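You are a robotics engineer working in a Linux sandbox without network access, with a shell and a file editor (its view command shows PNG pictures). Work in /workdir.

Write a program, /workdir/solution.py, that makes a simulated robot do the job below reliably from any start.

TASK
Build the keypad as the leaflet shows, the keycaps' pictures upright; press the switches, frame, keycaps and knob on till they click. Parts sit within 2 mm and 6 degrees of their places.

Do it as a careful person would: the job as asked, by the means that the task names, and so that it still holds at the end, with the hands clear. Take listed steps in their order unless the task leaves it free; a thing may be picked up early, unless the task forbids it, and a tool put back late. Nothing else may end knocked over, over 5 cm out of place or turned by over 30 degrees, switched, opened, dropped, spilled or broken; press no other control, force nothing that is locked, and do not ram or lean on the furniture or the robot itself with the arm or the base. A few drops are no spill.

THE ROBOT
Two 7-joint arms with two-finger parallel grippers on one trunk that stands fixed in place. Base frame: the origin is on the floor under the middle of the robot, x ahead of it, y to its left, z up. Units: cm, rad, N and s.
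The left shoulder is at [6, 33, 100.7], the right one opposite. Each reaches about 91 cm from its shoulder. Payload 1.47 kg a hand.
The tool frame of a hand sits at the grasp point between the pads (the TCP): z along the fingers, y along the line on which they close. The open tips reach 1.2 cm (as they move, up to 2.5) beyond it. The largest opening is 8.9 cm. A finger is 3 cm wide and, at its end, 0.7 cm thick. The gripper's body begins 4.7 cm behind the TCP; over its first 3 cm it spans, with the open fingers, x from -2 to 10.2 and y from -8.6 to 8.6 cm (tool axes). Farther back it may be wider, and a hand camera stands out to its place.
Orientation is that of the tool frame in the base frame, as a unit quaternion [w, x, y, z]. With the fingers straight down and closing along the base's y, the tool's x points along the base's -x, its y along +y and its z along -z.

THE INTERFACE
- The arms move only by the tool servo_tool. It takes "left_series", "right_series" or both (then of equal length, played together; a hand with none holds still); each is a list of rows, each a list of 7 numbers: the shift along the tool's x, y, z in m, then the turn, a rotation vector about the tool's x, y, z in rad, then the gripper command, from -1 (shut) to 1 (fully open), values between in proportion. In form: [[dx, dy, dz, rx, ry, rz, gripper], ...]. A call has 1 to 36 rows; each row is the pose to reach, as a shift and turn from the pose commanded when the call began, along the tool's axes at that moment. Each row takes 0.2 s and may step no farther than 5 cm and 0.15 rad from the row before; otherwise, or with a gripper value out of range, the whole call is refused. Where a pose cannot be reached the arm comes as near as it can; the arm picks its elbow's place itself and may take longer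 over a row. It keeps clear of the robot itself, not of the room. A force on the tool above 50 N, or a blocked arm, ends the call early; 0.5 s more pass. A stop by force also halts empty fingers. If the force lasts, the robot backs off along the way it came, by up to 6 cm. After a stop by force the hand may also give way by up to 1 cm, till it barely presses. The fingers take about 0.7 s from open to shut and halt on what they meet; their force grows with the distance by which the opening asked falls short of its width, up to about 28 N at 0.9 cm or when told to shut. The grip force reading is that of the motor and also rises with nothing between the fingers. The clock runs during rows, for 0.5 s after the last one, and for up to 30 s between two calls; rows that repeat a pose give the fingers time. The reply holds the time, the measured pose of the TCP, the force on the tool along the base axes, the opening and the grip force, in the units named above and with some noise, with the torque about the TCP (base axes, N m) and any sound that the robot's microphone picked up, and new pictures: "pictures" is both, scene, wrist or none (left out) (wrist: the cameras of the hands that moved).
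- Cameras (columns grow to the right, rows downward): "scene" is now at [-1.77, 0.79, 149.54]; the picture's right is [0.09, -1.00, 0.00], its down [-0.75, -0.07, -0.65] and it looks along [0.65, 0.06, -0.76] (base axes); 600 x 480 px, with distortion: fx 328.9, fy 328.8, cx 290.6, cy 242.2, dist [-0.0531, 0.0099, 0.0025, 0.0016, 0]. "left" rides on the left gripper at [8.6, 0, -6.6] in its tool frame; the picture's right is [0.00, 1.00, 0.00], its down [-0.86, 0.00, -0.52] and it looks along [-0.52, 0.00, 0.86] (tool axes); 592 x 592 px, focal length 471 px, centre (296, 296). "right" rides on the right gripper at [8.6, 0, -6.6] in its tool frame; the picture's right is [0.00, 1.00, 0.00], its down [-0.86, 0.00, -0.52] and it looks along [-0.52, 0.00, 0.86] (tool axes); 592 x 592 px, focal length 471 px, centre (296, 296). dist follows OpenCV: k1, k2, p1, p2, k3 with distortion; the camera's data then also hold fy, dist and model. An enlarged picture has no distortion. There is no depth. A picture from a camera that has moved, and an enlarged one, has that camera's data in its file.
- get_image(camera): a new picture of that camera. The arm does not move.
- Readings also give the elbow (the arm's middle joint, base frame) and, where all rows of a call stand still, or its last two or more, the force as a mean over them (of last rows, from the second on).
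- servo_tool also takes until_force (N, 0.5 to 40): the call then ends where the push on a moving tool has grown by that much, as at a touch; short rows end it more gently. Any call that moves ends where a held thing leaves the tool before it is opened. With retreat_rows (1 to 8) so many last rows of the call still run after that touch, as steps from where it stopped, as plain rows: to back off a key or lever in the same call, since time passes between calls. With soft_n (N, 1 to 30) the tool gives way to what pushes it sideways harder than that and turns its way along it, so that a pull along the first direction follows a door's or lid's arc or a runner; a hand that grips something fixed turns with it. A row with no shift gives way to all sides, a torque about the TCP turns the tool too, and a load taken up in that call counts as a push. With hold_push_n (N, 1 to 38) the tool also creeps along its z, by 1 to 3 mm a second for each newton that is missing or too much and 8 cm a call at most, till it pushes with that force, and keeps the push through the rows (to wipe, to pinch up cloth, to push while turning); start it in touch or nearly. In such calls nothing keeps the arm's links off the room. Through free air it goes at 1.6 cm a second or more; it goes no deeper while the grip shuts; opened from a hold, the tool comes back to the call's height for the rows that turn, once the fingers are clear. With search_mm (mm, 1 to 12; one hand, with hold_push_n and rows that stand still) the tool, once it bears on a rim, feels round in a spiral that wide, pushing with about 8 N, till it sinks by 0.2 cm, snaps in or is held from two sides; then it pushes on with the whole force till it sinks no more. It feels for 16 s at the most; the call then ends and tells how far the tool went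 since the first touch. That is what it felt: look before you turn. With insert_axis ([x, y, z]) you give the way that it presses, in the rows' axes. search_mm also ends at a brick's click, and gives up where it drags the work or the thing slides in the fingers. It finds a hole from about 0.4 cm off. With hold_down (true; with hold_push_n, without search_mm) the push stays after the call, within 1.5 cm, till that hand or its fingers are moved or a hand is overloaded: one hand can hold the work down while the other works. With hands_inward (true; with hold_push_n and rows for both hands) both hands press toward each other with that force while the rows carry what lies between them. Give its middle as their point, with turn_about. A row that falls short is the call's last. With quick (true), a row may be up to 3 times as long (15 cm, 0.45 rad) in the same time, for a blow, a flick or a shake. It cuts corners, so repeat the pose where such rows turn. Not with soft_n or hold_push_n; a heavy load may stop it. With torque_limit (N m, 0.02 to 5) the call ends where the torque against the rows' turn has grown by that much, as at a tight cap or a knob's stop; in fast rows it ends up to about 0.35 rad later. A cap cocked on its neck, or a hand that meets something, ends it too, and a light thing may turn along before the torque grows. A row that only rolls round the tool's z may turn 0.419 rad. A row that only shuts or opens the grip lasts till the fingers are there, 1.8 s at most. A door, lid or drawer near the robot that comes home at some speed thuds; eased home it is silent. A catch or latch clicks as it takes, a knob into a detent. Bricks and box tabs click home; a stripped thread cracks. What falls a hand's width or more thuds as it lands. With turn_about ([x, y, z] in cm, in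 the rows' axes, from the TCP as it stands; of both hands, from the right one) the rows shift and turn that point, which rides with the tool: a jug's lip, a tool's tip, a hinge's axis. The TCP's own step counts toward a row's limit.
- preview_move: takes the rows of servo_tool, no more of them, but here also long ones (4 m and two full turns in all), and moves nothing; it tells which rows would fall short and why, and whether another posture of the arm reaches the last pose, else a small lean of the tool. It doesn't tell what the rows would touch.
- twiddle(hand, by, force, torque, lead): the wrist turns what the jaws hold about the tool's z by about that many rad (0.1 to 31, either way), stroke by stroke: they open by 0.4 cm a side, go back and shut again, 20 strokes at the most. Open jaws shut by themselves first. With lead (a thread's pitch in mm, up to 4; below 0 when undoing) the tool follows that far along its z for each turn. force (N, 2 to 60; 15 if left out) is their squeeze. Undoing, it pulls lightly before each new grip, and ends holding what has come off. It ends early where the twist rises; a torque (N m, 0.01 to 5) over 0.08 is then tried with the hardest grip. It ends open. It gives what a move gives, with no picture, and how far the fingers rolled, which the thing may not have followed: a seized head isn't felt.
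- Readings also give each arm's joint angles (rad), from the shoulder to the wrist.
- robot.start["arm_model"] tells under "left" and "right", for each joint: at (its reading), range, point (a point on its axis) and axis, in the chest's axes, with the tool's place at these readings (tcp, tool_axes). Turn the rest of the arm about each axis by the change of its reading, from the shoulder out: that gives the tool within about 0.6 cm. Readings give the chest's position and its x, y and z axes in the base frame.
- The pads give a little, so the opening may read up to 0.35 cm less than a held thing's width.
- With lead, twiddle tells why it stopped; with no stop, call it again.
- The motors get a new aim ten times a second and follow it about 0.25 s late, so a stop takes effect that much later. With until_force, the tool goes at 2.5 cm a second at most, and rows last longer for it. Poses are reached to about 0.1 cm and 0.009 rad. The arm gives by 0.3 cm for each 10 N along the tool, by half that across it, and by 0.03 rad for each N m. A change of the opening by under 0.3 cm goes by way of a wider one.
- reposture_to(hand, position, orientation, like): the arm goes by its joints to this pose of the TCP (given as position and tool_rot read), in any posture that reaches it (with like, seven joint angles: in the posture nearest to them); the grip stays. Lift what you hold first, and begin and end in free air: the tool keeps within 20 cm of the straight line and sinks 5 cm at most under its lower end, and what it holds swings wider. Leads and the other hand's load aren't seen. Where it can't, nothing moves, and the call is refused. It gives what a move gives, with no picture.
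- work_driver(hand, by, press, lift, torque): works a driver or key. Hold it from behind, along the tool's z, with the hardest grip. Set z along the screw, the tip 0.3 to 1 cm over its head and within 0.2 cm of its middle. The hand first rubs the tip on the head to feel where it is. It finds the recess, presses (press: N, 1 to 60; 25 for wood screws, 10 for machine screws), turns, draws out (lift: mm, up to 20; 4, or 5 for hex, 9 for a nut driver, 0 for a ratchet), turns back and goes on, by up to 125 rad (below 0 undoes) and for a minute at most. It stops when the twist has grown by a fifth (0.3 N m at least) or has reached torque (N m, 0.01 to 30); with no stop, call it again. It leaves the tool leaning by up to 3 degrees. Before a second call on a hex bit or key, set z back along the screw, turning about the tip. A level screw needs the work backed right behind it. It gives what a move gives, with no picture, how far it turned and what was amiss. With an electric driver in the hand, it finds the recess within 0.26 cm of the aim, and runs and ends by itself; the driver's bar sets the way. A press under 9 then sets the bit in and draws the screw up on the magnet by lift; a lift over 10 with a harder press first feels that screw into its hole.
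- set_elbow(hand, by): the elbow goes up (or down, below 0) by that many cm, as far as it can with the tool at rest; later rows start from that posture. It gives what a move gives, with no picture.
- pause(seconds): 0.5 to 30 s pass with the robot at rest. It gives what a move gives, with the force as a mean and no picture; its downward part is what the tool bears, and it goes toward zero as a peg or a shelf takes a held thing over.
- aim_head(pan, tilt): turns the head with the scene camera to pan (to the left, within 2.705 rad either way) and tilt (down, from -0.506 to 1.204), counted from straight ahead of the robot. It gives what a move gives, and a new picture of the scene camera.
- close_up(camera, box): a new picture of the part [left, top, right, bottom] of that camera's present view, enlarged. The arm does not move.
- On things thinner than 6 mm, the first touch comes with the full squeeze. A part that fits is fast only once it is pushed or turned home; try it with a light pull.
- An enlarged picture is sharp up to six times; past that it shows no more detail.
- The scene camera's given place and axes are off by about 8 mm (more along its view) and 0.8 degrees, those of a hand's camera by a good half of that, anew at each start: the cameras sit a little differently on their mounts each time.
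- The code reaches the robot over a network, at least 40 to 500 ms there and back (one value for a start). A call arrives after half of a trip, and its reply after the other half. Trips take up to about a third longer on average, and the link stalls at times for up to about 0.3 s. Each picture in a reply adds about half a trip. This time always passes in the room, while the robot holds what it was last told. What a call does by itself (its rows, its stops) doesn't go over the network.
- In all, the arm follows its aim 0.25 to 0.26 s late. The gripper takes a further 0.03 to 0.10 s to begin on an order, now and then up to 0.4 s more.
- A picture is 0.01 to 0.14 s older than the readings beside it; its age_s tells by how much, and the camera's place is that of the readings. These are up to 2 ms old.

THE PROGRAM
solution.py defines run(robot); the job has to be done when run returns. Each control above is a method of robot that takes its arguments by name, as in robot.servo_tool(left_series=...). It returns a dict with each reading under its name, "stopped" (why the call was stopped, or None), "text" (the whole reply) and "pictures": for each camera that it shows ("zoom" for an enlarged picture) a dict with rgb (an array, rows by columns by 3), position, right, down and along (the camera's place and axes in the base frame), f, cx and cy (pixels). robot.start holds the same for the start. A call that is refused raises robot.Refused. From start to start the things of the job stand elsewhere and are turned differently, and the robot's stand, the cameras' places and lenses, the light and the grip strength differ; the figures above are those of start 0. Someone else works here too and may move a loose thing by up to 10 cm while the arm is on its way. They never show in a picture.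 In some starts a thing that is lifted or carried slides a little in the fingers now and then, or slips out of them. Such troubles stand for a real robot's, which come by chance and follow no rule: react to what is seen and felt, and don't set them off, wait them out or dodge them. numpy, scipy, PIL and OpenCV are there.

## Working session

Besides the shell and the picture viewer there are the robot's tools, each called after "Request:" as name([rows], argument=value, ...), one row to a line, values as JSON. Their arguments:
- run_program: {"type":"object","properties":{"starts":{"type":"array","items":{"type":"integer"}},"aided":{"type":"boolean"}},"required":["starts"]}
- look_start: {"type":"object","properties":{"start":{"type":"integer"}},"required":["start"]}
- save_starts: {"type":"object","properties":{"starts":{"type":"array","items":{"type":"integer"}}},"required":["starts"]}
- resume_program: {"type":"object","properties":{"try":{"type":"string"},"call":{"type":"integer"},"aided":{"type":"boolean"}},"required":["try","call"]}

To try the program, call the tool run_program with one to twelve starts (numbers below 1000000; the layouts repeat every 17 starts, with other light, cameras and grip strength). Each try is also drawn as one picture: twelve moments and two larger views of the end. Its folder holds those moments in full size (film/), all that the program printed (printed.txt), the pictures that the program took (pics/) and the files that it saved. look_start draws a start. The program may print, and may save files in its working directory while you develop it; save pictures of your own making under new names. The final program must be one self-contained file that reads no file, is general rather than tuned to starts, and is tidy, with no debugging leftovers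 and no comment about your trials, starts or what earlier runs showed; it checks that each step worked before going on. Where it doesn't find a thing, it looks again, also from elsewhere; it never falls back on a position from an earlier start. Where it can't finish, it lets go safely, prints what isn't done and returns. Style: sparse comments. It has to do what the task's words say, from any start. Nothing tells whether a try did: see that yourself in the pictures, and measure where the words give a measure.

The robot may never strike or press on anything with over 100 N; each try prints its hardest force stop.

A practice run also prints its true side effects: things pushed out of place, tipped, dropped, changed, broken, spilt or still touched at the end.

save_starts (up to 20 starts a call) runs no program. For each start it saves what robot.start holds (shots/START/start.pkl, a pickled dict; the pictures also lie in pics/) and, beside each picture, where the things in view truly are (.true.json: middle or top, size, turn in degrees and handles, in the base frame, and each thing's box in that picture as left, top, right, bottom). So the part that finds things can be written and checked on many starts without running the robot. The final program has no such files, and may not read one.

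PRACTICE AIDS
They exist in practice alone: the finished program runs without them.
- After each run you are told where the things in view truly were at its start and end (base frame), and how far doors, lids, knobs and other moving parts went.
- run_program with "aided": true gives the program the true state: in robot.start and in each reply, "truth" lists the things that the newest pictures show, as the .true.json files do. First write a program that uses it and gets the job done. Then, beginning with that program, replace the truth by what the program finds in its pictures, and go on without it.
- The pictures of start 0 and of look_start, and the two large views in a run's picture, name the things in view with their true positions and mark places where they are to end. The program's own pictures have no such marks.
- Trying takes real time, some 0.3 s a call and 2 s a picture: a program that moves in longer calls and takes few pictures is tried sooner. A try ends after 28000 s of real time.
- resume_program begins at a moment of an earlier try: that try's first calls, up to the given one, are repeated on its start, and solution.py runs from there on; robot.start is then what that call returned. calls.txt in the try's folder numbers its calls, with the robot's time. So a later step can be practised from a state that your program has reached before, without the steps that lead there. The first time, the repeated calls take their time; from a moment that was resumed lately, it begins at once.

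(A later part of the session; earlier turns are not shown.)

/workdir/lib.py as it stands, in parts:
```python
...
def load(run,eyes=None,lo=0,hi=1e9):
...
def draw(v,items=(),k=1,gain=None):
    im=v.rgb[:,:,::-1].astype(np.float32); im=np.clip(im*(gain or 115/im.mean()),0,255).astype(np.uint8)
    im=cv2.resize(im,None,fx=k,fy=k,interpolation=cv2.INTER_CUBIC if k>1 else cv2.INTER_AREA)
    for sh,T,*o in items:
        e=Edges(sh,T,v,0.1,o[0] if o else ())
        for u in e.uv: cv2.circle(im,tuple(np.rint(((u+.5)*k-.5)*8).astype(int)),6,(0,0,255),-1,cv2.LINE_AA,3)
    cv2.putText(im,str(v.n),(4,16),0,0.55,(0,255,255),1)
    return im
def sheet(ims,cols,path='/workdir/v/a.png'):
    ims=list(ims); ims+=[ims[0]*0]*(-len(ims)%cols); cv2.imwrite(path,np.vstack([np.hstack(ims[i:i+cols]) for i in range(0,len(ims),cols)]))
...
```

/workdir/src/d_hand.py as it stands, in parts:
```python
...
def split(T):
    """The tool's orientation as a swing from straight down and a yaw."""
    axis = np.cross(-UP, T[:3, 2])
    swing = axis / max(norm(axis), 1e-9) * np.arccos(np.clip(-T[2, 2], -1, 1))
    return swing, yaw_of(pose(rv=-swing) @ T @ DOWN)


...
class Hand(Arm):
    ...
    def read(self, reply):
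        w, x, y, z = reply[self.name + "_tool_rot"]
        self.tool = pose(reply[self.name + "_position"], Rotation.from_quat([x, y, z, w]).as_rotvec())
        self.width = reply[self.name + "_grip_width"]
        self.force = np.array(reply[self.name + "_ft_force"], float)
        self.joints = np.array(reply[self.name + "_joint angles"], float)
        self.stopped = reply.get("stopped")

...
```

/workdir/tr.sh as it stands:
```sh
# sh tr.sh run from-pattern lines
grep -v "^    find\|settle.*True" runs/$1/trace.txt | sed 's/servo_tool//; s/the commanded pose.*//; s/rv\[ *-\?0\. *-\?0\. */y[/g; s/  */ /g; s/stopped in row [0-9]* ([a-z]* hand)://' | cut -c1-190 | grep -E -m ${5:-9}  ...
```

```bash
cd /workdir; cat src/b_shapes0.py src/b_shapes1.py src/c_vision.py; cat lib.py
```

```text
# ---------------------------------------------------------------- shapes

def block(length, width, z0, z1, x=0.0, y=0.0, taper=0.0):
    """A box as planes (normal, offset); its sides lean in by taper over its height."""
    k = taper / (z1 - z0)
    return np.array([[1, 0, k, x + length / 2 + k * z0], [-1, 0, k, length / 2 - x + k * z0],
                     [0, 1, k, y + width / 2 + k * z0], [0, -1, k, width / 2 - y + k * z0],
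                     [0, 0, 1, z1], [0, 0, -1, -z0]], float)


def walls(outer, inner, z0, z1):
    (L, W), (l, w) = outer, inner
    return ([block(L, (W - w) / 2, z0, z1, y=s * (W + w) / 4) for s in (-1, 1)]
            + [block((L - l) / 2, W, z0, z1, x=s * (L + l) / 4) for s in (-1, 1)])


def post(radius, z0, z1, x=0.0):
    sides = [[np.cos(a), np.sin(a), 0, radius + x * np.cos(a)] for a in np.arange(24) * np.pi / 12]
    return np.array(sides + [[0, 0, 1, z1], [0, 0, -1, -z0]])


def outline(corners, z, weight=1.0, trim=0.0):
    P = np.c_[np.array(corners, float), np.full(len(corners), z)]
    lines = []
    for a, b in zip(P, np.roll(P, -1, 0)):
        cut = (b - a) / norm(b - a) * trim
        lines.append((a + cut, b - cut, weight))
    return lines


def rectangle(length, width, z, x=0.0, weight=1.0, trim=0.06):
    corners = [(x + a * length / 2, b * width / 2) for a, b in ((1, 1), (-1, 1), (-1, -1), (1, -1))]
    lines = outline(corners, z, weight, trim)
    # The few points on the ends of a long part must fix its place lengthwise.
    return [(a, b, w * (2.5 if k % 2 and length > 2.5 * width else 1)) for k, (a, b, w) in enumerate(lines)]


def circle(radius, z, x=0.0, weight=1.0, sides=16):
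    r = radius / np.cos(np.pi / sides)
    return outline([(x + r * np.cos(a), r * np.sin(a)) for a in np.arange(sides) * 2 * np.pi / sides], z, weight)


def ribs(*profile):
    """Lines up the four corners of a square body, through (half width, height) points."""
    return [(np.array([x * a, y * a, z0]), np.array([x * b, y * b, z1]), 0.6)
            for x, y in itertools.product((-1, 1), repeat=2) for (a, z0), (b, z1) in zip(profile, profile[1:])]


class Shape:
    """Edges to look for and solids that hide them. The origin is under the middle, x along the keypad."""

    def __init__(self, lines, solids, spacing):
        points, tangents, weights = [], [], []
        for a, b, weight in lines:
            n = max(1, round(norm(b - a) / spacing))
            for k in range(n):
                points.append(a + (b - a) * (k + 0.5) / n)
                tangents.append((b - a) / norm(b - a))
                weights.append(weight)
        self.points, self.tangents, self.weights = np.array(points), np.array(tangents), np.array(weights, float)
        self.solids, self.spacing = solids, spacing
        self.radius = float(np.abs(self.points[:, :2]).max())

    def moved(self, T):
        shape = copy.copy(self)
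        shape.points, shape.tangents = apply(T, self.points), self.tangents @ T[:3, :3].T
        shape.solids = [planes * (1, 1, 1, -1) @ inv(T) * (1, 1, 1, -1) for planes in self.solids]
        return shape

    def plus(self, other):
        both = copy.copy(self)
        both.points, both.tangents = np.vstack([self.points, other.points]), np.vstack([self.tangents, other.tangents])
        both.weights = np.r_[self.weights, other.weights * np.sqrt(other.spacing / self.spacing)]
        both.solids = self.solids + other.solids
        return both

    def distance(self, P):
        return np.min([(P @ planes[:, :3].T - planes[:, 3]).max(-1) for planes in self.solids], axis=0)


KEYS = [-5.10 + 1.905 * k for k in range(5)]
SHAFT = 5.04
LEDGE, RIM = 1.45, 1.72

# Outlines of the keycaps' pictures in tenths of a mm, upright, in the leaflet's order from left to right.
ICONS = {
    "microphone": [[(0, -10), (-10, -6), (-15, 3), (-15, 40), (-10, 49), (0, 52), (10, 49), (15, 40), (15, 3), (10, -6)],
                   [(-23, -53), (-23, -45), (-4, -45), (-4, -29), (-28, -17), (-35, 9), (-27, 11), (-21, -12), (0, -21),
                    (21, -12), (27, 11), (35, 9), (28, -17), (4, -29), (4, -45), (23, -45), (23, -53)]],
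    "camera": [[(-52, -21), (-52, 21), (-46, 27), (14, 27), (20, 21), (20, -21), (14, -27), (-46, -27)],
               [(20, 0), (53, 26), (53, -26)]],
    "screen": [[(-53, -32), (-53, 47), (53, 47), (53, -32)], [(-45, -24), (-45, 39), (45, 39), (45, -24)],
               [(-7, -18), (-7, 4), (-24, 4), (0, 33), (24, 4), (7, 4), (7, -18)],
               [(-26, -52), (-26, -43), (26, -43), (26, -52)]],
    "chat": [[(-34, -49), (-31, -20), (-44, -16), (-50, -5), (-50, 31), (-45, 42), (-34, 46), (34, 46), (45, 42),
              (50, 31), (50, -5), (45, -16), (34, -20), (-1, -20)]],
    "exit": [[(19, -29), (19, -6), (-18, -6), (-18, 6), (19, 6), (19, 29), (55, 0)],
             [(-48, -52), (-48, 52), (1, 52), (1, 42), (-38, 42), (-38, -42), (1, -42), (1, -52)]],
}
CAP_TINTS = {"microphone": (0, 0.32, -0.04), "camera": (0.05, -0.23, 0.25), "screen": (-0.05, -0.26, -0.27),
             "chat": (0.2, 0.15, 0.65), "exit": (-0.65, -0.02, -0.04)}
CAP_TOP = 1.14


def case_shape():
    lines = (rectangle(15.11, 5.2, 1.44, trim=0.4, weight=0.6) + rectangle(15.05, 5.1, 0, trim=0.4, weight=0.4)
             + rectangle(14.5, 4.6, RIM, trim=0.2) + rectangle(13.81, 3.72, RIM)
             + rectangle(12.99, 2.7, LEDGE) + rectangle(12.99, 2.7, 0.51, weight=0.3))
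    solids = (walls((15.11, 5.2), (13.81, 3.72), 0.1, 1.44) + walls((14.5, 4.6), (13.81, 3.72), 0, RIM)
              + walls((13.9, 3.8), (12.99, 2.7), 0, LEDGE) + [block(15.0, 5.05, 0, 0.51)])
    return Shape(lines, solids, 0.3)


def slab(length, width, height, lines=(), solids=()):
    return Shape(rectangle(length, width, height) + rectangle(length, width, 0) + list(lines),
                 [block(length, width, 0, height), *solids], 0.3)


def board_shape():
    dots = sum((circle(0.205, 0.14, x, sides=8) for x in KEYS), [])
    encoder = rectangle(1.21, 1.22, 0.63, SHAFT) + circle(0.26, 2.2, SHAFT, sides=8)
    return slab(12.87, 2.6, 0.14, dots + encoder, [block(1.21, 1.22, 0, 0.63, SHAFT), post(0.3, 0, 2.15, SHAFT)])


def plate_shape():
    holes = sum((rectangle(1.41, 1.41, 0.26, x) for x in KEYS), []) + circle(0.43, 0.26, SHAFT, sides=12)
    return slab(13.67, 3.61, 0.26, holes)


def frame_shape():
    lines = (rectangle(15.26, 5.39, 0.9, trim=0.4) + rectangle(15.26, 5.39, 0, trim=0.4)
             + rectangle(12.77, 2.49, 0.9) + rectangle(12.77, 2.49, 0.37))
    return Shape(lines, walls((15.26, 5.39), (12.77, 2.49), 0.37, 0.9) + walls((15.26, 5.39), (14.7, 4.8), 0, 0.9), 0.3)


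def rack_shape():
    return slab(11, 31, 0.6, solids=[block(1.0, 30, 0, 1.8, x) for x in (-4.5, 4.5)])


def switch_shape():
    a, b = 0.2, 0.06
    stem = [(np.array([x, y, 1.15]), np.array([x, y, 1.6]), 0.6) for x, y in ((a, 0), (0, a), (-a, 0), (0, -a))]
    cross = [(a, b), (b, b), (b, a), (-b, a), (-b, b), (-a, b), (-a, -b), (-b, -b), (-b, -a), (b, -a), (b, -b), (a, -b)]
    lines = (rectangle(1.565, 1.565, 1.03, trim=0.12) + rectangle(1.565, 1.565, 0.5, trim=0.12, weight=0.6)
             + rectangle(1.35, 1.35, 0, trim=0.12, weight=0.6) + rectangle(0.647, 0.647, 1.13, weight=1.5) + stem
             + outline(cross, 1.61, 0.6) + ribs((0.665, 0.05), (0.665, 0.45)) + ribs((0.77, 0.55), (0.77, 0.98)))
    solids = [block(1.565, 1.565, 0.5, 1.03), block(1.35, 1.35, 0, 0.5), block(0.647, 0.647, 1, 1.13),
              block(2 * a, 2 * b, 1, 1.61), block(2 * b, 2 * a, 1, 1.61)]
    return Shape(lines, solids, 0.1)


def cap_shape(icon=None):
    lines = (rectangle(1.85, 1.85, 0, trim=0.15) + rectangle(1.42, 1.42, CAP_TOP, trim=0.12, weight=0.6)
             + rectangle(0.46, 0.46, 0, weight=1.5) + ribs((0.9, 0.03), (0.9, 0.45), (0.71, CAP_TOP)))
    for corners in ICONS.get(icon, ()):
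        lines += outline(np.array(corners) / 100, CAP_TOP, 1.5)
    return Shape(lines, [block(1.8, 1.8, 0.45, CAP_TOP, taper=0.2), block(1.8, 1.8, 0, 0.45)], 0.1)


def knob_shape():
    rings = ((0.95, 1.75), (1.05, 1.64), (1.05, 0.08), (0.96, 0))
    lines = sum((circle(r, z, sides=32) for r, z in rings), []) + circle(0.32, 0, weight=2.5)
    return Shape(lines, [post(1.03, 0.08, 1.64), post(0.93, 0, 1.75)], 0.1)


# ---------------------------------------------------------------- pictures

MOUNT = np.array([[0, -0.8565, -0.5161, 8.6], [1, 0, 0, 0], [0, -0.5161, 0.8565, -6.6], [0, 0, 0, 1]])
TX, TY, TZ, RX, RY, RZ = range(6)
PLANAR = (TX, TY, RZ)


def tip_length(width):
    return float(np.interp(width, [0, 1.8, 2.7, 3.6, 5.3, 7.1, 8.9], [2.46, 2.53, 2.5, 2.44, 2.24, 1.85, 1.24]))


def finger_solids(width):
    tip, w = tip_length(width), width / 2
    parts = []
    for s in (-1, 1):
        parts.append(block(3.2, 0.9, tip - 1.7, tip + 0.08, y=s * (w + 0.37)))
        parts.append(block(3.2, 1.9, tip - 4.2, tip - 1.2, y=s * (w + 0.87)))
        parts.append(block(4.0, 5.0, -6.0, tip - 3.4, y=s * (w + 2.4)))
    return parts


class View:
    """A picture of a hand's camera, with the pose of that hand."""

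    def __init__(self, picture, tool, width, eye):
        self.rgb = np.ascontiguousarray(picture["rgb"])
        self.log = np.log(self.rgb.astype(np.float32) + 20)
        self.f = float(picture["f"])
        self.centre = np.array([picture["cx"], picture["cy"]], float) - 0.5
        self.tool, self.width, self.eye = tool, width, eye
        pixels = self.log[::4, ::4].reshape(-1, 3)
        plain = pixels[(np.ptp(pixels, axis=1) < 0.25) & (pixels[:, 1] > 4.1)]
        self.grey = np.median(plain if len(plain) > 50 else pixels, axis=0)

    @property
    def cam(self):
        return self.tool @ self.eye.mount

    def project(self, P, cam=None):
        q = apply(inv(self.cam if cam is None else cam), P)
        depth = np.maximum(q[..., 2], 0.1)
        return self.centre + self.f * q[..., :2] / depth[..., None], depth

    def onto(self, P, z):
        """Where the points seem to lie on the level plane at z."""
        eye = self.cam[:3, 3]
        return eye + (P - eye) * (z - eye[2]) / (P[..., 2:] - eye[2])

    def sees(self, P, margin=3):
        uv, depth = self.project(P)
        h, w = self.rgb.shape[:2]
        ok = (uv > margin).all(1) & (uv[:, 0] < w - margin) & (uv[:, 1] < h - margin) & (depth > 2)
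        ok[ok] = ~hidden(apply(inv(self.tool), P[ok]), self.eye.mount[:3, 3], finger_solids(self.width))
        return ok

    def sample(self, uv, image=None):
        image = self.rgb if image is None else image
        uv = np.asarray(uv, np.float32)
        grid = uv.reshape(uv.shape[0], -1, 2)
        out = cv2.remap(image, grid[..., 0], grid[..., 1], cv2.INTER_LINEAR, borderMode=cv2.BORDER_REPLICATE)
        return out.reshape(uv.shape[:-1] + image.shape[2:]).astype(np.float32)

    def tint(self, P):
        """Lightness, redness and yellowness at the points, against the table's grey; None if few are in view."""
        seen = self.sees(P)
        if seen.mean() < 0.3:
            return None
        return tints(np.median(self.sample(self.project(P[seen])[0], self.log), axis=0) - self.grey)

    def rectify(self, T, xs, ys):
        """The picture on the xy plane of T (rows along y), and where it is valid."""
        X, Y = np.meshgrid(xs, ys)
        P = apply(T, np.dstack([X, Y, np.zeros_like(X)]))
        uv, depth = self.project(P)
        valid = self.sees(P.reshape(-1, 3), 1).reshape(X.shape)
        shrink = self.f / np.median(depth[valid]) * (xs[1] - xs[0]) if valid.any() else 0
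        image = cv2.GaussianBlur(self.log, (0, 0), 0.4 * shrink) if shrink > 1.3 else self.log
        return self.sample(uv, image), valid


def tints(log):
    return np.stack([log[..., 1], log[..., 0] - log[..., 1], log[..., 1] - log[..., 2]], -1)


def hidden(P, eye, solids):
    """Which of the points lie behind one of the convex solids."""
    out, P = np.zeros(len(P), bool), np.ascontiguousarray(P.T, np.float32)
    for planes in solids:
        normals, offsets = np.float32(planes[:, :3]), np.float32(planes[:, 3:] - 0.012)
        outside = normals @ P - offsets
        rate = normals @ np.float32(eye)[:, None] - offsets - outside
        t = -outside / np.copysign(np.maximum(np.abs(rate), 1e-6), rate)
        out |= np.where(rate < 0, t, 0).max(0, initial=0) < np.where(rate < 0, 1, t).min(0, initial=1)
    return out


class Edges:
    """The visible edge points of a shape in a view, and the contrast found across each of them."""

    def __init__(self, shape, T, view, reach, others=(), smooth=0.0):
        cam = view.cam[:3, 3]
        P, along = shape.points, shape.tangents
        keep = view.sees(apply(T, P)) & ~hidden(P, apply(inv(T), cam), shape.solids)
        for other, To in others:
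            keep &= ~hidden(apply(inv(To) @ T, P), apply(inv(To), cam), other.solids)
        uv, depth = view.project(apply(T, P))
        tangent = view.project(apply(T, P + 0.01 * along))[0] - uv
        keep &= norm(tangent, 1) * depth / view.f > 0.003
        self.view, self.P, self.uv, self.weight = view, P[keep], uv[keep], shape.weights[keep]
        self.count = len(self.P)
        if not self.count:
            return
        tangent = tangent[keep] / norm(tangent[keep], 1)[:, None]
        self.normal = tangent[:, ::-1] * [-1, 1]
        self.scale = view.f / depth[keep]
        pixel = 1 / np.median(self.scale)
        blur = max(0.9 * pixel, 0.008, smooth)
        self.step = blur / 1.8
        half = int((reach + 2 * blur) / self.step) + 1
        self.d = np.arange(-half, half + 1) * self.step
        offsets = (self.d[None, :, None, None] * self.normal[:, None, None]
                   + np.linspace(-1, 1, 5)[None, None, :, None] * shape.spacing / 2.5 * tangent[:, None, None])
        profile = view.sample(self.uv[:, None, None] + offsets * self.scale[:, None, None, None], view.log).mean(2)
        self.contrast = norm(gaussian_filter1d(profile, 1.8, axis=1, order=1, mode="nearest"), 2) * 2.6
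        self.pixel = pixel

    def offsets(self, T, cam=None):
        """How far, in cm across the edges, the points move in the picture if the shape is at T."""
        return ((self.view.project(apply(T, self.P), cam)[0] - self.uv) * self.normal).sum(1) / self.scale

    def match(self, near, spread):
        """The best edge near the given offsets: its offset and its weight."""
        c = self.contrast
        peak = (c[:, 1:-1] >= c[:, :-2]) & (c[:, 1:-1] > c[:, 2:])
        merit = peak * np.sqrt(c[:, 1:-1]) * np.exp(-0.5 * ((self.d[1:-1] - near[:, None]) / spread) ** 2)
        k, i = merit.argmax(1) + 1, np.arange(self.count)
        a, b, e = c[i, k - 1], c[i, k], c[i, k + 1]
        found = self.d[k] + self.step * np.clip(0.5 * (a - e) / np.minimum(a - 2 * b + e, -1e-9), -0.5, 0.5)
        return found, np.clip((b - 0.02) / 0.12, 0, 1) * (merit.max(1) > 0)


def nudge(values, freedoms):
    twist = np.zeros(6)
    twist[list(freedoms)] = values
    return pose(twist[:3], twist[3:])


def fit(shape, T, views, freedoms=PLANAR, reach=0.3, others=(), pivot=None):
    """Moves the shape from T onto the pictures' edges; gives the pose and the share of edges that agree.

    The freedoms are those of the pivot's frame. The first three are searched, all are refined."""
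    pivot = inv(T) @ pivot if pivot is not None else np.eye(4)

    def moved(T, values):
        return T @ pivot @ nudge(values, freedoms) @ inv(pivot)

    def linearise(span, smooth=0.0):
        sets = [e for e in (Edges(shape, T, v, span, others, smooth) for v in views) if e.count]
        steps = np.eye(len(freedoms)) * 1e-3
        return sets, [np.array([e.offsets(moved(T, s)) for s in steps]).T / 1e-3 for e in sets]

    lever = np.array([1, 1, 1, np.abs(shape.points[:, 1]).max(), shape.radius, shape.radius])[list(freedoms)]
    while reach > 0.06:
        cell = reach / 6
        sets, slopes = linearise(2.2 * reach, 0.5 * cell)
        if not sets:
            return T, 0.0
        n = min(3, len(freedoms))
        grid = np.array(list(itertools.product(np.linspace(-reach, reach, 13), repeat=n))) / lever[:n]
        total = -0.015 * sum(e.weight.sum() for e in sets) * ((grid * lever[:n] / reach) ** 2).sum(1)
        for e, J in zip(sets, slopes):
            merit = e.contrast / (0.05 + e.contrast.max(1, keepdims=True)) * np.minimum(1, 0.3 + e.contrast / 0.2)
            k = np.clip(np.rint((grid @ J[:, :n].T - e.d[0]) / e.step).astype(int), 0, len(e.d) - 1)
            total += merit[np.arange(e.count), k] @ e.weight
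        T = moved(T, np.r_[grid[total.argmax()], np.zeros(len(freedoms) - n)])
        reach = reach / 3 if reach > 0.3 else 0
    agree = 0.0
    for spread in (0.06, 0.04, 0.03):
        sets, slopes = linearise(0.2)
        if sum(e.count for e in sets) < 12:
            return T, 0.0
        J, x = np.vstack(slopes), np.zeros(len(freedoms))
        worth = np.concatenate([e.weight for e in sets])
        pixel = np.concatenate([np.full(e.count, e.pixel) for e in sets])
        for _ in range(4):
            found, sure = np.hstack([e.match(j @ x, max(spread, 1.2 * e.pixel)) for e, j in zip(sets, slopes)])
            w = worth * sure / (1 + ((found - J @ x) / np.maximum(spread / 2, 0.6 * pixel)) ** 2)
            x = np.linalg.solve(J.T @ (J * w[:, None]) + 0.02 * np.diag(lever ** 2), J.T @ (w * found))
        T = moved(T, x)
        agree = np.average((np.abs(found - J @ x) < np.maximum(0.03, pixel)) * np.minimum(1, 2 * sure), weights=worth)
    J = (J / lever)[:, :3]
    weakest = np.linalg.eigvalsh(J.T @ (J * w[:, None]))[0]
    return T, float(agree * min(1, weakest / 2))


def fit_widely(shape, T, view, freedoms=PLANAR, others=()):
    """Like fit, for a rough T: it also tries the parallel edges next to those that it meets first."""
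    best = fit(shape, T, [view], freedoms, 0.6, others)
    for axis in (TY, TZ, TX):
        if best[1] < 0.8 and axis in freedoms:
            starts = [best[0] @ nudge([d], [axis]) for d in (-0.8, -0.4, 0.4, 0.8)]
            best = max([best] + [fit(shape, S, [view], freedoms, 0.3, others) for S in starts], key=lambda f: f[1])
    return best


def calibrate(eye, shape, T, views):
    """Corrects the camera's mount so that all views agree on one level pose of the shape, and gives that pose."""
    for _ in range(8):
        matches = []
        for view in views:
            seen, agree = fit_widely(shape, T, view, (TX, TY, TZ, RZ))
            if agree > 0.5:
                edges = Edges(shape, seen, view, 0.2)
                found, sure = edges.match(np.zeros(edges.count), 0.04)
                matches.append((edges, found, np.sqrt(sure / (1 + (found / 0.03) ** 2))))
        if len(matches) < 4:
            break

        def misfit(x):
            at, change = T @ nudge(x[:3], PLANAR), nudge(x[3:], range(6))
            return np.concatenate([(e.offsets(at, e.view.cam @ change) - found) * w for e, found, w in matches])

        x = least_squares(misfit, np.zeros(9), loss="soft_l1", f_scale=0.03).x
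        T, eye.mount = T @ nudge(x[:3], PLANAR), eye.mount @ nudge(x[3:], range(6))
        if norm(x[:2]) + norm(x[3:6]) < 0.3 and np.sqrt(np.mean(misfit(x) ** 2)) < 0.025:
            return T
    raise Trouble("the case is not seen well enough to set the camera by it")


import pickle, numpy as np, cv2, sys, glob, json, time
np.set_printoptions(precision=3,suppress=True,linewidth=170)
for f in ('a_geom','b_shapes0','b_shapes1','c_vision','d_hand','e_parts','e_find','f_grasp','f_job'): exec(compile(open(f'/workdir/src/{f}.py').read(),f,'exec'))
class Eye:
    def __init__(s): s.mount=MOUNT.copy()
def toolT(r,h):
    q=r[h+'_tool_rot']; T=np.eye(4); T[:3,:3]=Rotation.from_quat([q[1],q[2],q[3],q[0]]).as_matrix(); T[:3,3]=r[h+'_position']; return T
def desc(T): return 'None' if T is None else f"{T[:3,3].round(3)}rv{np.degrees(rotvec(T)).round(2)}"
def eyes_of(run,cp=None):
    E={'left':Eye(),'right':Eye()}; fs=sorted(glob.glob(f'/workdir/runs/{run}/cp*.pkl'),key=lambda f:int(f.split('cp')[-1][:-4]))
    if fs:
        st=pickle.load(open(fs[-1],'rb')); E['left'].mount=st['mounts'][0][0]; E['right'].mount=st['mounts'][1][0]
    return E
def load(run,eyes=None,lo=0,hi=1e9):
    eyes=eyes or eyes_of(run); out={}; last=None
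    for n,(k,kw,r) in enumerate(pickle.load(open(f'/workdir/runs/{run}/log.pkl','rb')),1):
        if 'left_position' in r: last=r
        for c,p in (r.get('pictures') or {}).items():
            if not lo<=n<=hi: continue
            h=kw['camera']; p={**p,'rgb':cv2.imdecode(p['rgb'],1)} if p['rgb'].ndim<3 else p
            v=View(p,toolT(last,h),last[h+'_grip_width'],eyes[h]); v.hand=h; v.truth=r.get('truth'); v.n=n; out[n]=v
    return out
def draw(v,items=(),k=1,gain=None):
    im=v.rgb[:,:,::-1].astype(np.float32); im=np.clip(im*(gain or 115/im.mean()),0,255).astype(np.uint8)
    im=cv2.resize(im,None,fx=k,fy=k,interpolation=cv2.INTER_CUBIC if k>1 else cv2.INTER_AREA)
    for sh,T,*o in items:
        e=Edges(sh,T,v,0.1,o[0] if o else ())
        for u in e.uv: cv2.circle(im,tuple(np.rint(((u+.5)*k-.5)*8).astype(int)),6,(0,0,255),-1,cv2.LINE_AA,3)
    cv2.putText(im,str(v.n),(4,16),0,0.55,(0,255,255),1)
    return im
def sheet(ims,cols,path='/workdir/v/a.png'):
    ims=list(ims); ims+=[ims[0]*0]*(-len(ims)%cols); cv2.imwrite(path,np.vstack([np.hstack(ims[i:i+cols]) for i in range(0,len(ims),cols)]))
def tpose(t): return flat(t['centre'][0],t['centre'][1],t['foot_top_z'][0],np.radians(t['yaw']))
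```

```bash
cd /workdir; for s in 4 14; do echo "#### $s"; sh tr.sh 028_start$s DROP 45 0 1; done
```

```text
#### 4
DROP pad [-14.19 -1.41 2.48]y[21.]
== cp 152 t 300.7 g pad
 perch 172 -> ([55.99 8.15 72. ]y[-72.4],0.431)
 study 172 pad -> None
 perch 207 -> ([55.99 8.2 72. ]y[-72.8],0.487)
 study 207 pad -> None
 perch 231 -> ([46.73 2.19 72.03]rv[ -9.6 9.4 -89.4],0.209)
 study 231 pad -> None
 perch 258 -> ([56.61 -6.34 74.95]rv[ -9.2 11.9 -98.6],0.264)
 study 258 pad -> None
 perch 282 -> ([55.23 7.93 73.99]rv[-10.3 7.7 -72. ],0.521)
 study 282 pad -> None
 locate 282 pad -> None
== cp 282 t 625.8 install pad
 refit 285 -> ([55.26 7.99 73.98]rv[-10.3 7.7 -71.9],0.263)
 confirm 285 TROUBLE the pad is not where it was
 take 285 TROUBLE the pad is not where it was
== cp 288 t 638.5 g pad
 perch 307 -> ([47.28 1.68 74.08]rv[ -5.9 17.4 -90. ],0.186)
 study 307 pad -> None
 perch 342 -> ([56.02 8.16 72.12]rv[ 3.6 -2.7 -72.8],0.501)
 study 342 pad -> None
 locate 342 pad -> None
== cp 342 t 768.6 install pad
 refit 345 -> ([56.04 8.1 72.12]rv[ 3.6 -2.7 -72.8],0.313)
 confirm 345 TROUBLE the pad is not where it was
 take 345 TROUBLE the pad is not where it was
== cp 348 t 781.5 g pad
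 perch 372 -> ([55.97 8.17 71.88]rv[ -4. 3. -72.2],0.477)
 study 372 pad -> None
 perch 407 -> ([55.97 8.2 72.09]rv[ 3.9 -3. -72.7],0.482)
 study 407 pad -> None
 perch 431 -> ([46.99 2.11 73.08]rv[-23.8 2.2 -87. ],0.247)
 study 431 pad -> None
 perch 458 -> ([54.89 -6.03 73.42]rv[ 5.5 -6.6 -98.9],0.205)
 study 458 pad -> None
 perch 482 -> ([55.24 7.94 74.08]rv[-11.5 8.1 -72. ],0.484)
 study 482 pad -> None
 perch 510 -> ([55.96 8.16 72.5 ]rv[ 19.3 -13.9 -71.8],0.476)
 study 510 pad -> None
 perch 530 -> ([56. 8.16 72.11]rv[ 6. -4.8 -72.8],0.513)
 study 530 pad -> None
 locate 530 pad -> None
== cp 530 t 1222.3 install pad
 refit 533 -> ([55.93 8.37 72.1 ]rv[ 6. -4.8 -72.7],0.315)
 confirm 533 TROUBLE the pad is not where it was
#### 14
DROP pad [-4.22 3.62 2.56]y[-10.3]
== cp 125 t 275.2 g pad
 perch 147 -> ([57.66 12. 72.93]rv[-24.5 11.2 -64. ],0.730)
 study 147 pad -> None
 locate 147 pad -> None
== cp 147 t 335.4 install pad
 refit 150 -> ([57.67 12.08 72.91]rv[-24.5 11.2 -64. ],0.664)
 confirm 150 pad [57.66 12. 72.93]rv[-24.5 11.2 -64. ] -> None
 take 158 TROUBLE the pad is not gripped as it should be
== cp 161 t 361.7 g pad
 perch 182 -> ([46.77 15.19 71.79]rv[ -0.8 -0.3 -90.4],0.198)
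 study 182 pad -> None
 perch 218 -> ([ 47.47 -10.69 74.68]rv[ 4.4 -3.6 -90.1],0.152)
 study 218 pad -> None
 perch 242 -> ([46.77 14.76 72.12]rv[-11.1 11.1 -90. ],0.192)
 study 242 pad -> None
 perch 269 -> ([44.5 -6.53 75.13]rv[ -4.3 6.9 -16. ],0.025)
 study 269 pad -> None
 perch 293 -> ([56.56 4.76 73.38]rv[ 23.1 -5. -60.1],0.151)
 study 293 pad -> None
 perch 321 -> ([59.73 6.71 72.52]rv[-18.6 4.5 -62.6],0.353)
 study 321 pad -> None
 perch 341 -> ([ 46.74 -14.67 72.05]rv[ -9.7 9.5 -89.9],0.235)
 study 341 pad -> None
```

```bash
cd /workdir; cat /tmp/q.py; cat > /tmp/s1.py <<'E'
exec(open('/workdir/lib.py').read())
run=sys.argv[1]; lo,hi=int(sys.argv[2]),int(sys.argv[3]); 
V=load(run,lo=lo,hi=hi); ks=list(V)[-int(sys.argv[4]):]
sheet([draw(V[k],k=1 if len(V[k].rgb)==592 else 592/len(V[k].rgb)) for k in ks],int(sys.argv[5]) if len(sys.argv)>5 else 2)
for t in V[ks[-1]].truth or []:
    if any(w in t['name'] for w in ('damping','board','plate','case','rest')): print(t['name'],t['centre'],t['yaw'],t['tilt'],t['foot_top_z'])
E
python3 /tmp/s1.py 028_start4 160 172 4
```

```text
import sys,pickle
run,lo,hi=sys.argv[1],int(sys.argv[2]),int(sys.argv[3]); name=sys.argv[4] if len(sys.argv)>4 else None
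for n,(k,kw,r) in enumerate(pickle.load(open(f'/workdir/runs/{run}/log.pkl','rb')),1):
    if lo<=n<=hi:
        h='left' if 'left_series' in kw or kw.get('hand')=='left' or kw.get('camera')=='left' else 'right'
        s=f"{n} {k[:6]} {h[0]} n{len(kw.get(h+'_series',[]))} uf{kw.get('until_force','')}"
        if h+'_position' in r: s+=f" p{r[h+'_position']} F{r[h+'_ft_force']} w{r[h+'_grip_width']} {'STOP '+r['stopped'][-90:-45] if r.get('stopped') else ''}"
        if name=='q' and h+'_position' in r: s+=f" q{[round(x,1) for x in r[h+'_joint angles']]} e{r[h+'_elbow']}"
        elif name and r.get('truth'): s+=' '+str([(t['centre'],t['foot_top_z'],t['yaw'],t['tilt']) for t in r['truth'] if name in t['name']])
        print(s)
keypad case [54.9, -6.1, 72.9] -99.0 0 [72.0, 73.7]
damping pad [55.6, 8.1, 73.1] -73.0 50 [72.0, 74.1]
circuit board [63.5, 17.7, 74.9] -68.0 0 [73.8, 76.0]
brass plate [70.4, 20.6, 73.9] -68.0 0 [73.8, 74.1]
parts rest [68.1, 19.6, 72.9] -68.0 0 [72.0, 73.8]
```

View /workdir/v/a.png

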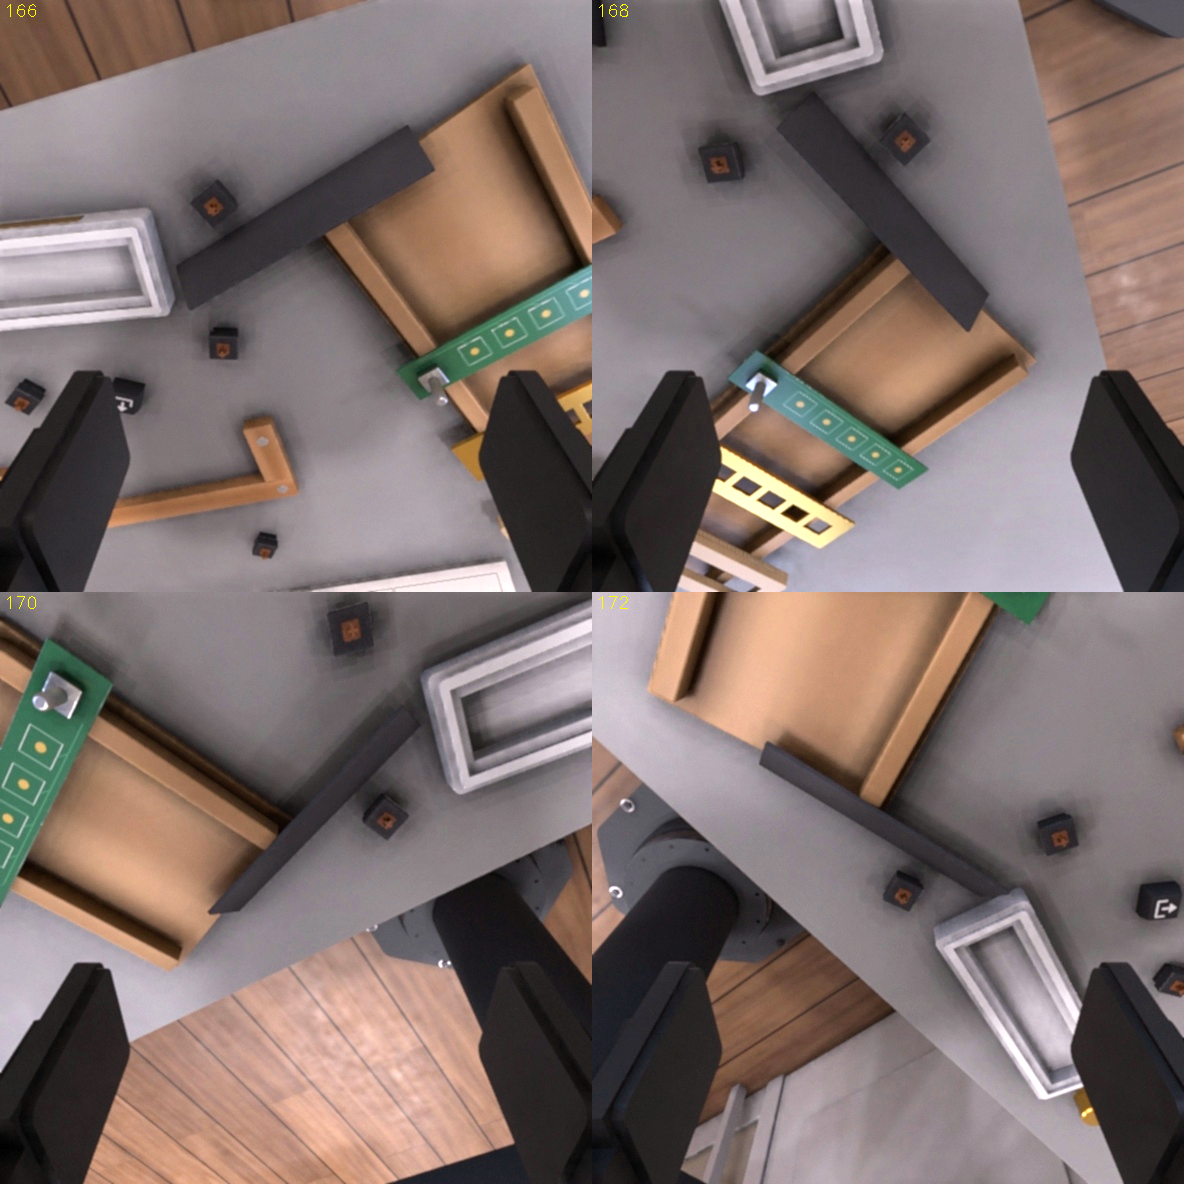

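```bash
cd /workdir; python3 /tmp/q.py 028_start14 150 161 damping | cut -c1-220; for s in 16 1 10 11; do echo "#### $s"; sh tr.sh 028_start$s "DROP (board|pad)" 26 0 2 | grep -v "perch\|study" | tail -32 | cut -c1-170; done
```

```text
150 close_ l n0 uf [([57.7, 12.0, 73.1], [72.0, 74.3], -64.0, 30)]
151 servo_ l n6 uf p[59.67, 8.05, 76.85] F[0.9, -0.4, 0.1] w3.99  [([57.7, 12.0, 73.1], [72.0, 74.3], -64.0, 30)]
152 servo_ l n8 uf4 p[59.72, 7.97, 75.19] F[1.4, -0.7, -0.1] w3.99  [([57.7, 12.0, 73.1], [72.0, 74.3], -64.0, 30)]
153 servo_ l n8 uf2 p[59.53, 8.04, 74.89] F[-0.1, -0.3, 0.1] w3.99 STOP  as was asked; the commanded pose now lies on [([57.7, 12.0, 73.1], [72.0, 74.3], -64.0, 30)]
154 servo_ l n3 uf p[59.48, 8.05, 74.89] F[1.3, 0.0, 1.1] w3.99  [([57.7, 12.0, 73.1], [72.0, 74.3], -64.0, 30)]
155 servo_ l n4 uf p[59.13, 7.77, 74.96] F[-6.6, -1.7, 7.3] w2.35  [([57.9, 12.0, 73.2], [72.0, 74.4], -64.0, 61)]
156 servo_ l n4 uf p[59.08, 7.76, 74.98] F[0.1, -0.3, 0.7] w3.95  [([57.8, 12.0, 73.2], [72.0, 74.4], -64.0, 65)]
157 servo_ l n4 uf p[59.6, 8.06, 75.35] F[-0.1, 0.1, 0.0] w3.95  [([57.8, 12.0, 73.2], [72.0, 74.4], -64.0, 65)]
158 servo_ l n6 uf p[59.56, 8.03, 79.38] F[0.1, -0.2, -0.4] w3.95  [([57.8, 12.0, 73.2], [72.0, 74.4], -64.0, 65)]
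159 servo_ l n4 uf p[59.57, 8.03, 79.37] F[-0.5, 0.0, -0.4] w3.95  [([57.8, 12.0, 73.2], [72.0, 74.4], -64.0, 65)]
160 servo_ l n4 uf p[59.6, 7.95, 80.02] F[0.4, -0.7, 0.7] w3.95  [([57.8, 12.0, 73.2], [72.0, 74.4], -64.0, 65)]
161 servo_ l n6 uf p[59.58, 7.92, 83.91] F[0.2, 0.1, -0.2] w3.95  [([57.8, 12.0, 73.2], [72.0, 74.4], -64.0, 65)]
#### 16
DROP pad [-15.2 -15.99 4.74]y[3.2]
== cp 105 t 201.0 g pad
 locate 172 pad -> None
== cp 172 t 377.4 install pad
 refit 175 -> ([ 63.97 -24.62 73.81]rv[ 22.7 -7. -125.8],0.947)
 confirm 175 pad [ 63.96 -24.6 73.81]rv[ 22.7 -6.9 -125.9] -> None
 take 179 pad 0.908 R [ 63.96 -24.6 73.81]rv[ 22.7 -6.9 -125.9] G(w2.54,l0.00) -> None
 free_place 179 G(w2.54,l0.00) -2.335 -> [ 56.24 -33.96 73.58]rv[-155.5 -71.8 27.2]
 lower 183 [ 56.24 -33.96 73.58]rv[-155.5 -71.8 27.2] -> 1.544
 lower 189 [ 62. -27.37 74.65]rv[160. 82.3 -0. ] -> 0.024
== cp 192 t 421.2 g switch
 recognise 207 -> (chat,chat,[ 65.39 -34.4 72. ]y[109.2],0.821)
 recognise 208 -> (exit,exit,[ 42.31 -36.39 72. ]y[154.2],0.930)
 recognise 209 -> (switch,switch135,[ 31.46 -36.03 72. ]y[5.2],0.159)
 recognise 211 -> (switch,switch,[ 37.2 -39.33 72. ]y[68.1],0.974)
 recognise 212 -> (switch,switch,[ 46.45 -43.89 72. ]y[53.3],1.000)
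 recognise 214 -> (switch,switch,[ 37.12 -60.7 72. ]y[46.9],0.969)
 recognise 215 -> (switch,switch,[ 35.59 -49.01 72. ]y[63.9],0.894)
 recognise 216 -> (screen,screen,[ 32.05 -47.28 72. ]y[-55.3],0.918)
 recognise 217 -> (switch,switch135,[ 39.73 -27.79 72. ]y[4.],0.210)
 recognise 219 -> (microphone,microphone,[ 51.43 -60.7 72. ]y[95.9],0.862)
#### 1
 take 154 pad 3.549 L [54. 8.49 73.8 ]y[-92.2] G(w2.54,l0.00) -> None
 fit sight [0.04 0. 0. ]y[-0.1] 0.74
 fit see_keypad [0.07 0.04 0. ]y[-0.1] 0.93
 line_up 171 -> ([54.38 2.32 74.87]rv[-132.2 -122.1 -0. ],.)
 settle 186 -> False
 feel 194 -4.300 0 0.710 -> 0.000
 feel 199 4.300 0 0.710 -> 0.010
 bed 199 pad -> None
== cp 199 t 450.1 install board
 refit 203 -> ([64.45 18.25 73.8 ]y[-88.4],0.986)
 confirm 203 board [64.41 18.21 73.8 ]y[-88.4] -> None
 take 207 board 2.533 L [64.41 18.21 73.8 ]y[-88.4] G(w1.21,l0.00) -> None
DROP board [-9.52 4.02 2.4 ]y[3.5]
== cp 216 t 482.6 g board
 locate 237 board -> None
== cp 237 t 559.6 install board
 refit 240 -> ([59.16 11.67 73.48]rv[ 10.2 10.5 -90.5],0.982)
 confirm 240 board [59.14 11.7 73.49]rv[ 10.2 10.5 -90.5] -> None
 take 242 TROUBLE the fingers met something beside the board
== cp 245 t 581.5 g board
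 locate 266 board -> None
== cp 266 t 642.6 install board
 refit 269 -> ([59.17 11.72 73.49]rv[ 10.1 10.5 -90.5],0.957)
 confirm 269 board [59.15 11.7 73.49]rv[ 10.1 10.5 -90.5] -> None
 take 271 TROUBLE the fingers met something beside the board
== cp 274 t 667.4 g board
 locate 295 board -> None
== cp 295 t 723.5 install board
 refit 298 -> ([59.14 11.68 73.5 ]rv[ 10. 10.6 -90.4],0.961)
 confirm 298 board [59.15 11.7 73.5 ]rv[ 10. 10.7 -90.5] -> None
 take 300 TROUBLE the fingers met something beside the board
== cp 303 t 744.6 g board
#### 10
 refit 197 -> ([56.94 4.83 73.8 ]y[-90.2],0.954)
 confirm 197 pad [56.93 4.81 73.8 ]y[-90.2] -> None
 take 200 pad 2.463 L [56.93 4.81 73.8 ]y[-90.2] G(w2.54,l0.00) -> None
 fit sight [ 0.01 -0.02 0. ]y[0.1] 0.77
 fit see_keypad [-0.04 0.01 0. ]y[0.2] 0.96
 line_up 206 -> ([55.34 3.07 74.93]rv[-128.6 -125.9 -0. ],.)
 feel 225 -4.300 0 0.710 -> -0.010
 feel 231 4.300 0 0.710 -> -0.010
 bed 231 pad -> None
== cp 231 t 445.8 install board
 refit 236 -> ([63.1 19.57 73.8 ]y[-87.1],0.986)
 confirm 236 board [63.14 19.83 73.8 ]y[-87.2] -> None
 take 239 board 4.541 L [63.14 19.83 73.8 ]y[-87.2] G(w1.21,l0.00) -> None
DROP board [-2.63 2.73 2.4 ]y[0.6]
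== cp 248 t 474.8 g board
 locate 269 board -> None
== cp 269 t 541.7 install board
 refit 272 -> ([58.97 5.47 72.3 ]rv[14.2 12.8 88. ],0.659)
 confirm 272 board [58.87 5.54 72.33]rv[14.2 12.8 87.9] -> None
 take 274 TROUBLE the fingers met something beside the board
== cp 277 t 562.7 g board
 locate 298 board -> None
== cp 298 t 619.2 install board
 take 298 TROUBLE the board is out of reach
== cp 301 t 628.3 g board
 locate 321 board -> None
== cp 321 t 688.6 install board
 take 321 TROUBLE the board is out of reach
== cp 324 t 697.0 g board
 locate 344 board -> None
== cp 344 t 752.6 install board
 take 344 TROUBLE the board is out of reach
#### 11
 refit 212 -> ([56.93 5.86 72. ]y[-169.3],1.000)
 confirm 212 pad [56.94 5.89 72. ]y[-169.3] -> None
 take 217 pad 1.050 L [56.94 5.89 72. ]y[-169.3] G(w2.54,l0.00) -> None
 free_place 217 G(w2.54,l0.00) -2.465 -> [62.25 11.43 74.54]rv[178.3 24.6 0. ]
 lower 222 [62.25 11.43 74.54]rv[178.3 24.6 0. ] -> -0.030
== cp 225 t 482.0 install pad
 refit 229 -> ([58.81 10.45 72. ]y[-164.2],1.000)
 confirm 229 pad [58.83 10.47 72. ]y[-164.3] -> None
 take 234 pad 0.029 L [58.83 10.47 72. ]y[-164.3] G(w2.54,l0.00) -> None
 fit sight [-0.04 -0.01 0. ]y[0.2] 0.83
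 fit see_keypad [-0.03 0.04 0. ]y[0.1] 0.88
 line_up 243 -> ([57.94 -1.53 75.04]rv[178.8 21.1 0. ],.)
--
DROP board [-1.53 -5.59 2.4 ]y[7.4]
== cp 283 t 574.0 g board
 locate 304 board -> None
== cp 304 t 640.2 install board
 take 304 TROUBLE the board is out of reach
== cp 307 t 650.8 g board
 locate 327 board -> None
== cp 327 t 714.2 install board
 refit 330 -> ([57.78 4.37 72.32]rv[ 4.8 -18.9 -151.4],0.541)
 confirm 330 board [57.87 4.36 72.34]rv[ 4.8 -18.9 -151.6] -> None
 take 332 TROUBLE the fingers met something beside the board
== cp 335 t 731.9 g board
 locate 356 board -> None
== cp 356 t 792.7 install board
 refit 359 -> ([57.95 4.7 73.17]rv[ -0.5 2.9 -152.5],0.412)
 confirm 359 board [57.76 4.58 73.17]rv[ -0.5 2.9 -152.6] -> None
 take 368 TROUBLE the board is not gripped as it should be
== cp 371 t 819.8 g board
 locate 391 board -> None
```

```bash
cd /workdir; cat > /tmp/s2.py <<'E'
exec(open('/workdir/lib.py').read())
ims=[]
for a in sys.argv[2:]:
    run,lo,hi,n=a.split(','); V=load(run,lo=int(lo),hi=int(hi)); ks=list(V)[-int(n):]
    ims+=[draw(V[k],k=400/len(V[k].rgb)) for k in ks]
    for t in V[ks[-1]].truth or []:
        if any(w in t['name'] for w in ('damping','board','plate','case','frame')): print(run,t['name'],t['centre'],t['yaw'],t['tilt'],t['foot_top_z'])
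sheet(ims,int(sys.argv[1]))
E
python3 /tmp/s2.py 3 028_start14,140,150,3 028_start14,174,182,3 028_start16,110,126,3
```

```text
028_start14 keypad case [57.0, 6.5, 72.9] -58.0 0 [72.0, 73.7]
028_start14 damping pad [57.7, 12.0, 73.1] -64.0 30 [72.0, 74.3]
028_start14 circuit board [63.8, 28.6, 74.9] -107.0 0 [73.8, 76.0]
028_start14 brass plate [70.9, 26.3, 73.9] -107.0 0 [73.8, 74.1]
028_start14 top frame [79.3, 23.7, 74.2] -107.0 0 [73.8, 74.7]
028_start14 keypad case [57.1, 6.6, 72.9] -58.0 0 [72.0, 73.7]
028_start14 damping pad [57.8, 12.0, 73.2] -64.0 65 [72.0, 74.4]
028_start14 circuit board [63.8, 28.6, 74.9] -107.0 0 [73.8, 76.0]
028_start14 brass plate [70.9, 26.3, 73.9] -107.0 0 [73.8, 74.1]
028_start14 top frame [79.3, 23.7, 74.2] -107.0 0 [73.8, 74.7]
028_start16 keypad case [66.0, -46.5, 72.9] -131.0 0 [72.0, 73.7]
028_start16 damping pad [63.9, -24.6, 73.9] -126.0 19 [72.0, 75.9]
028_start16 circuit board [69.5, -21.1, 74.9] -127.0 0 [73.8, 76.0]
028_start16 brass plate [75.5, -25.6, 73.9] -127.0 0 [73.8, 74.1]
028_start16 top frame [82.5, -30.9, 74.2] -127.0 0 [73.8, 74.7]
```

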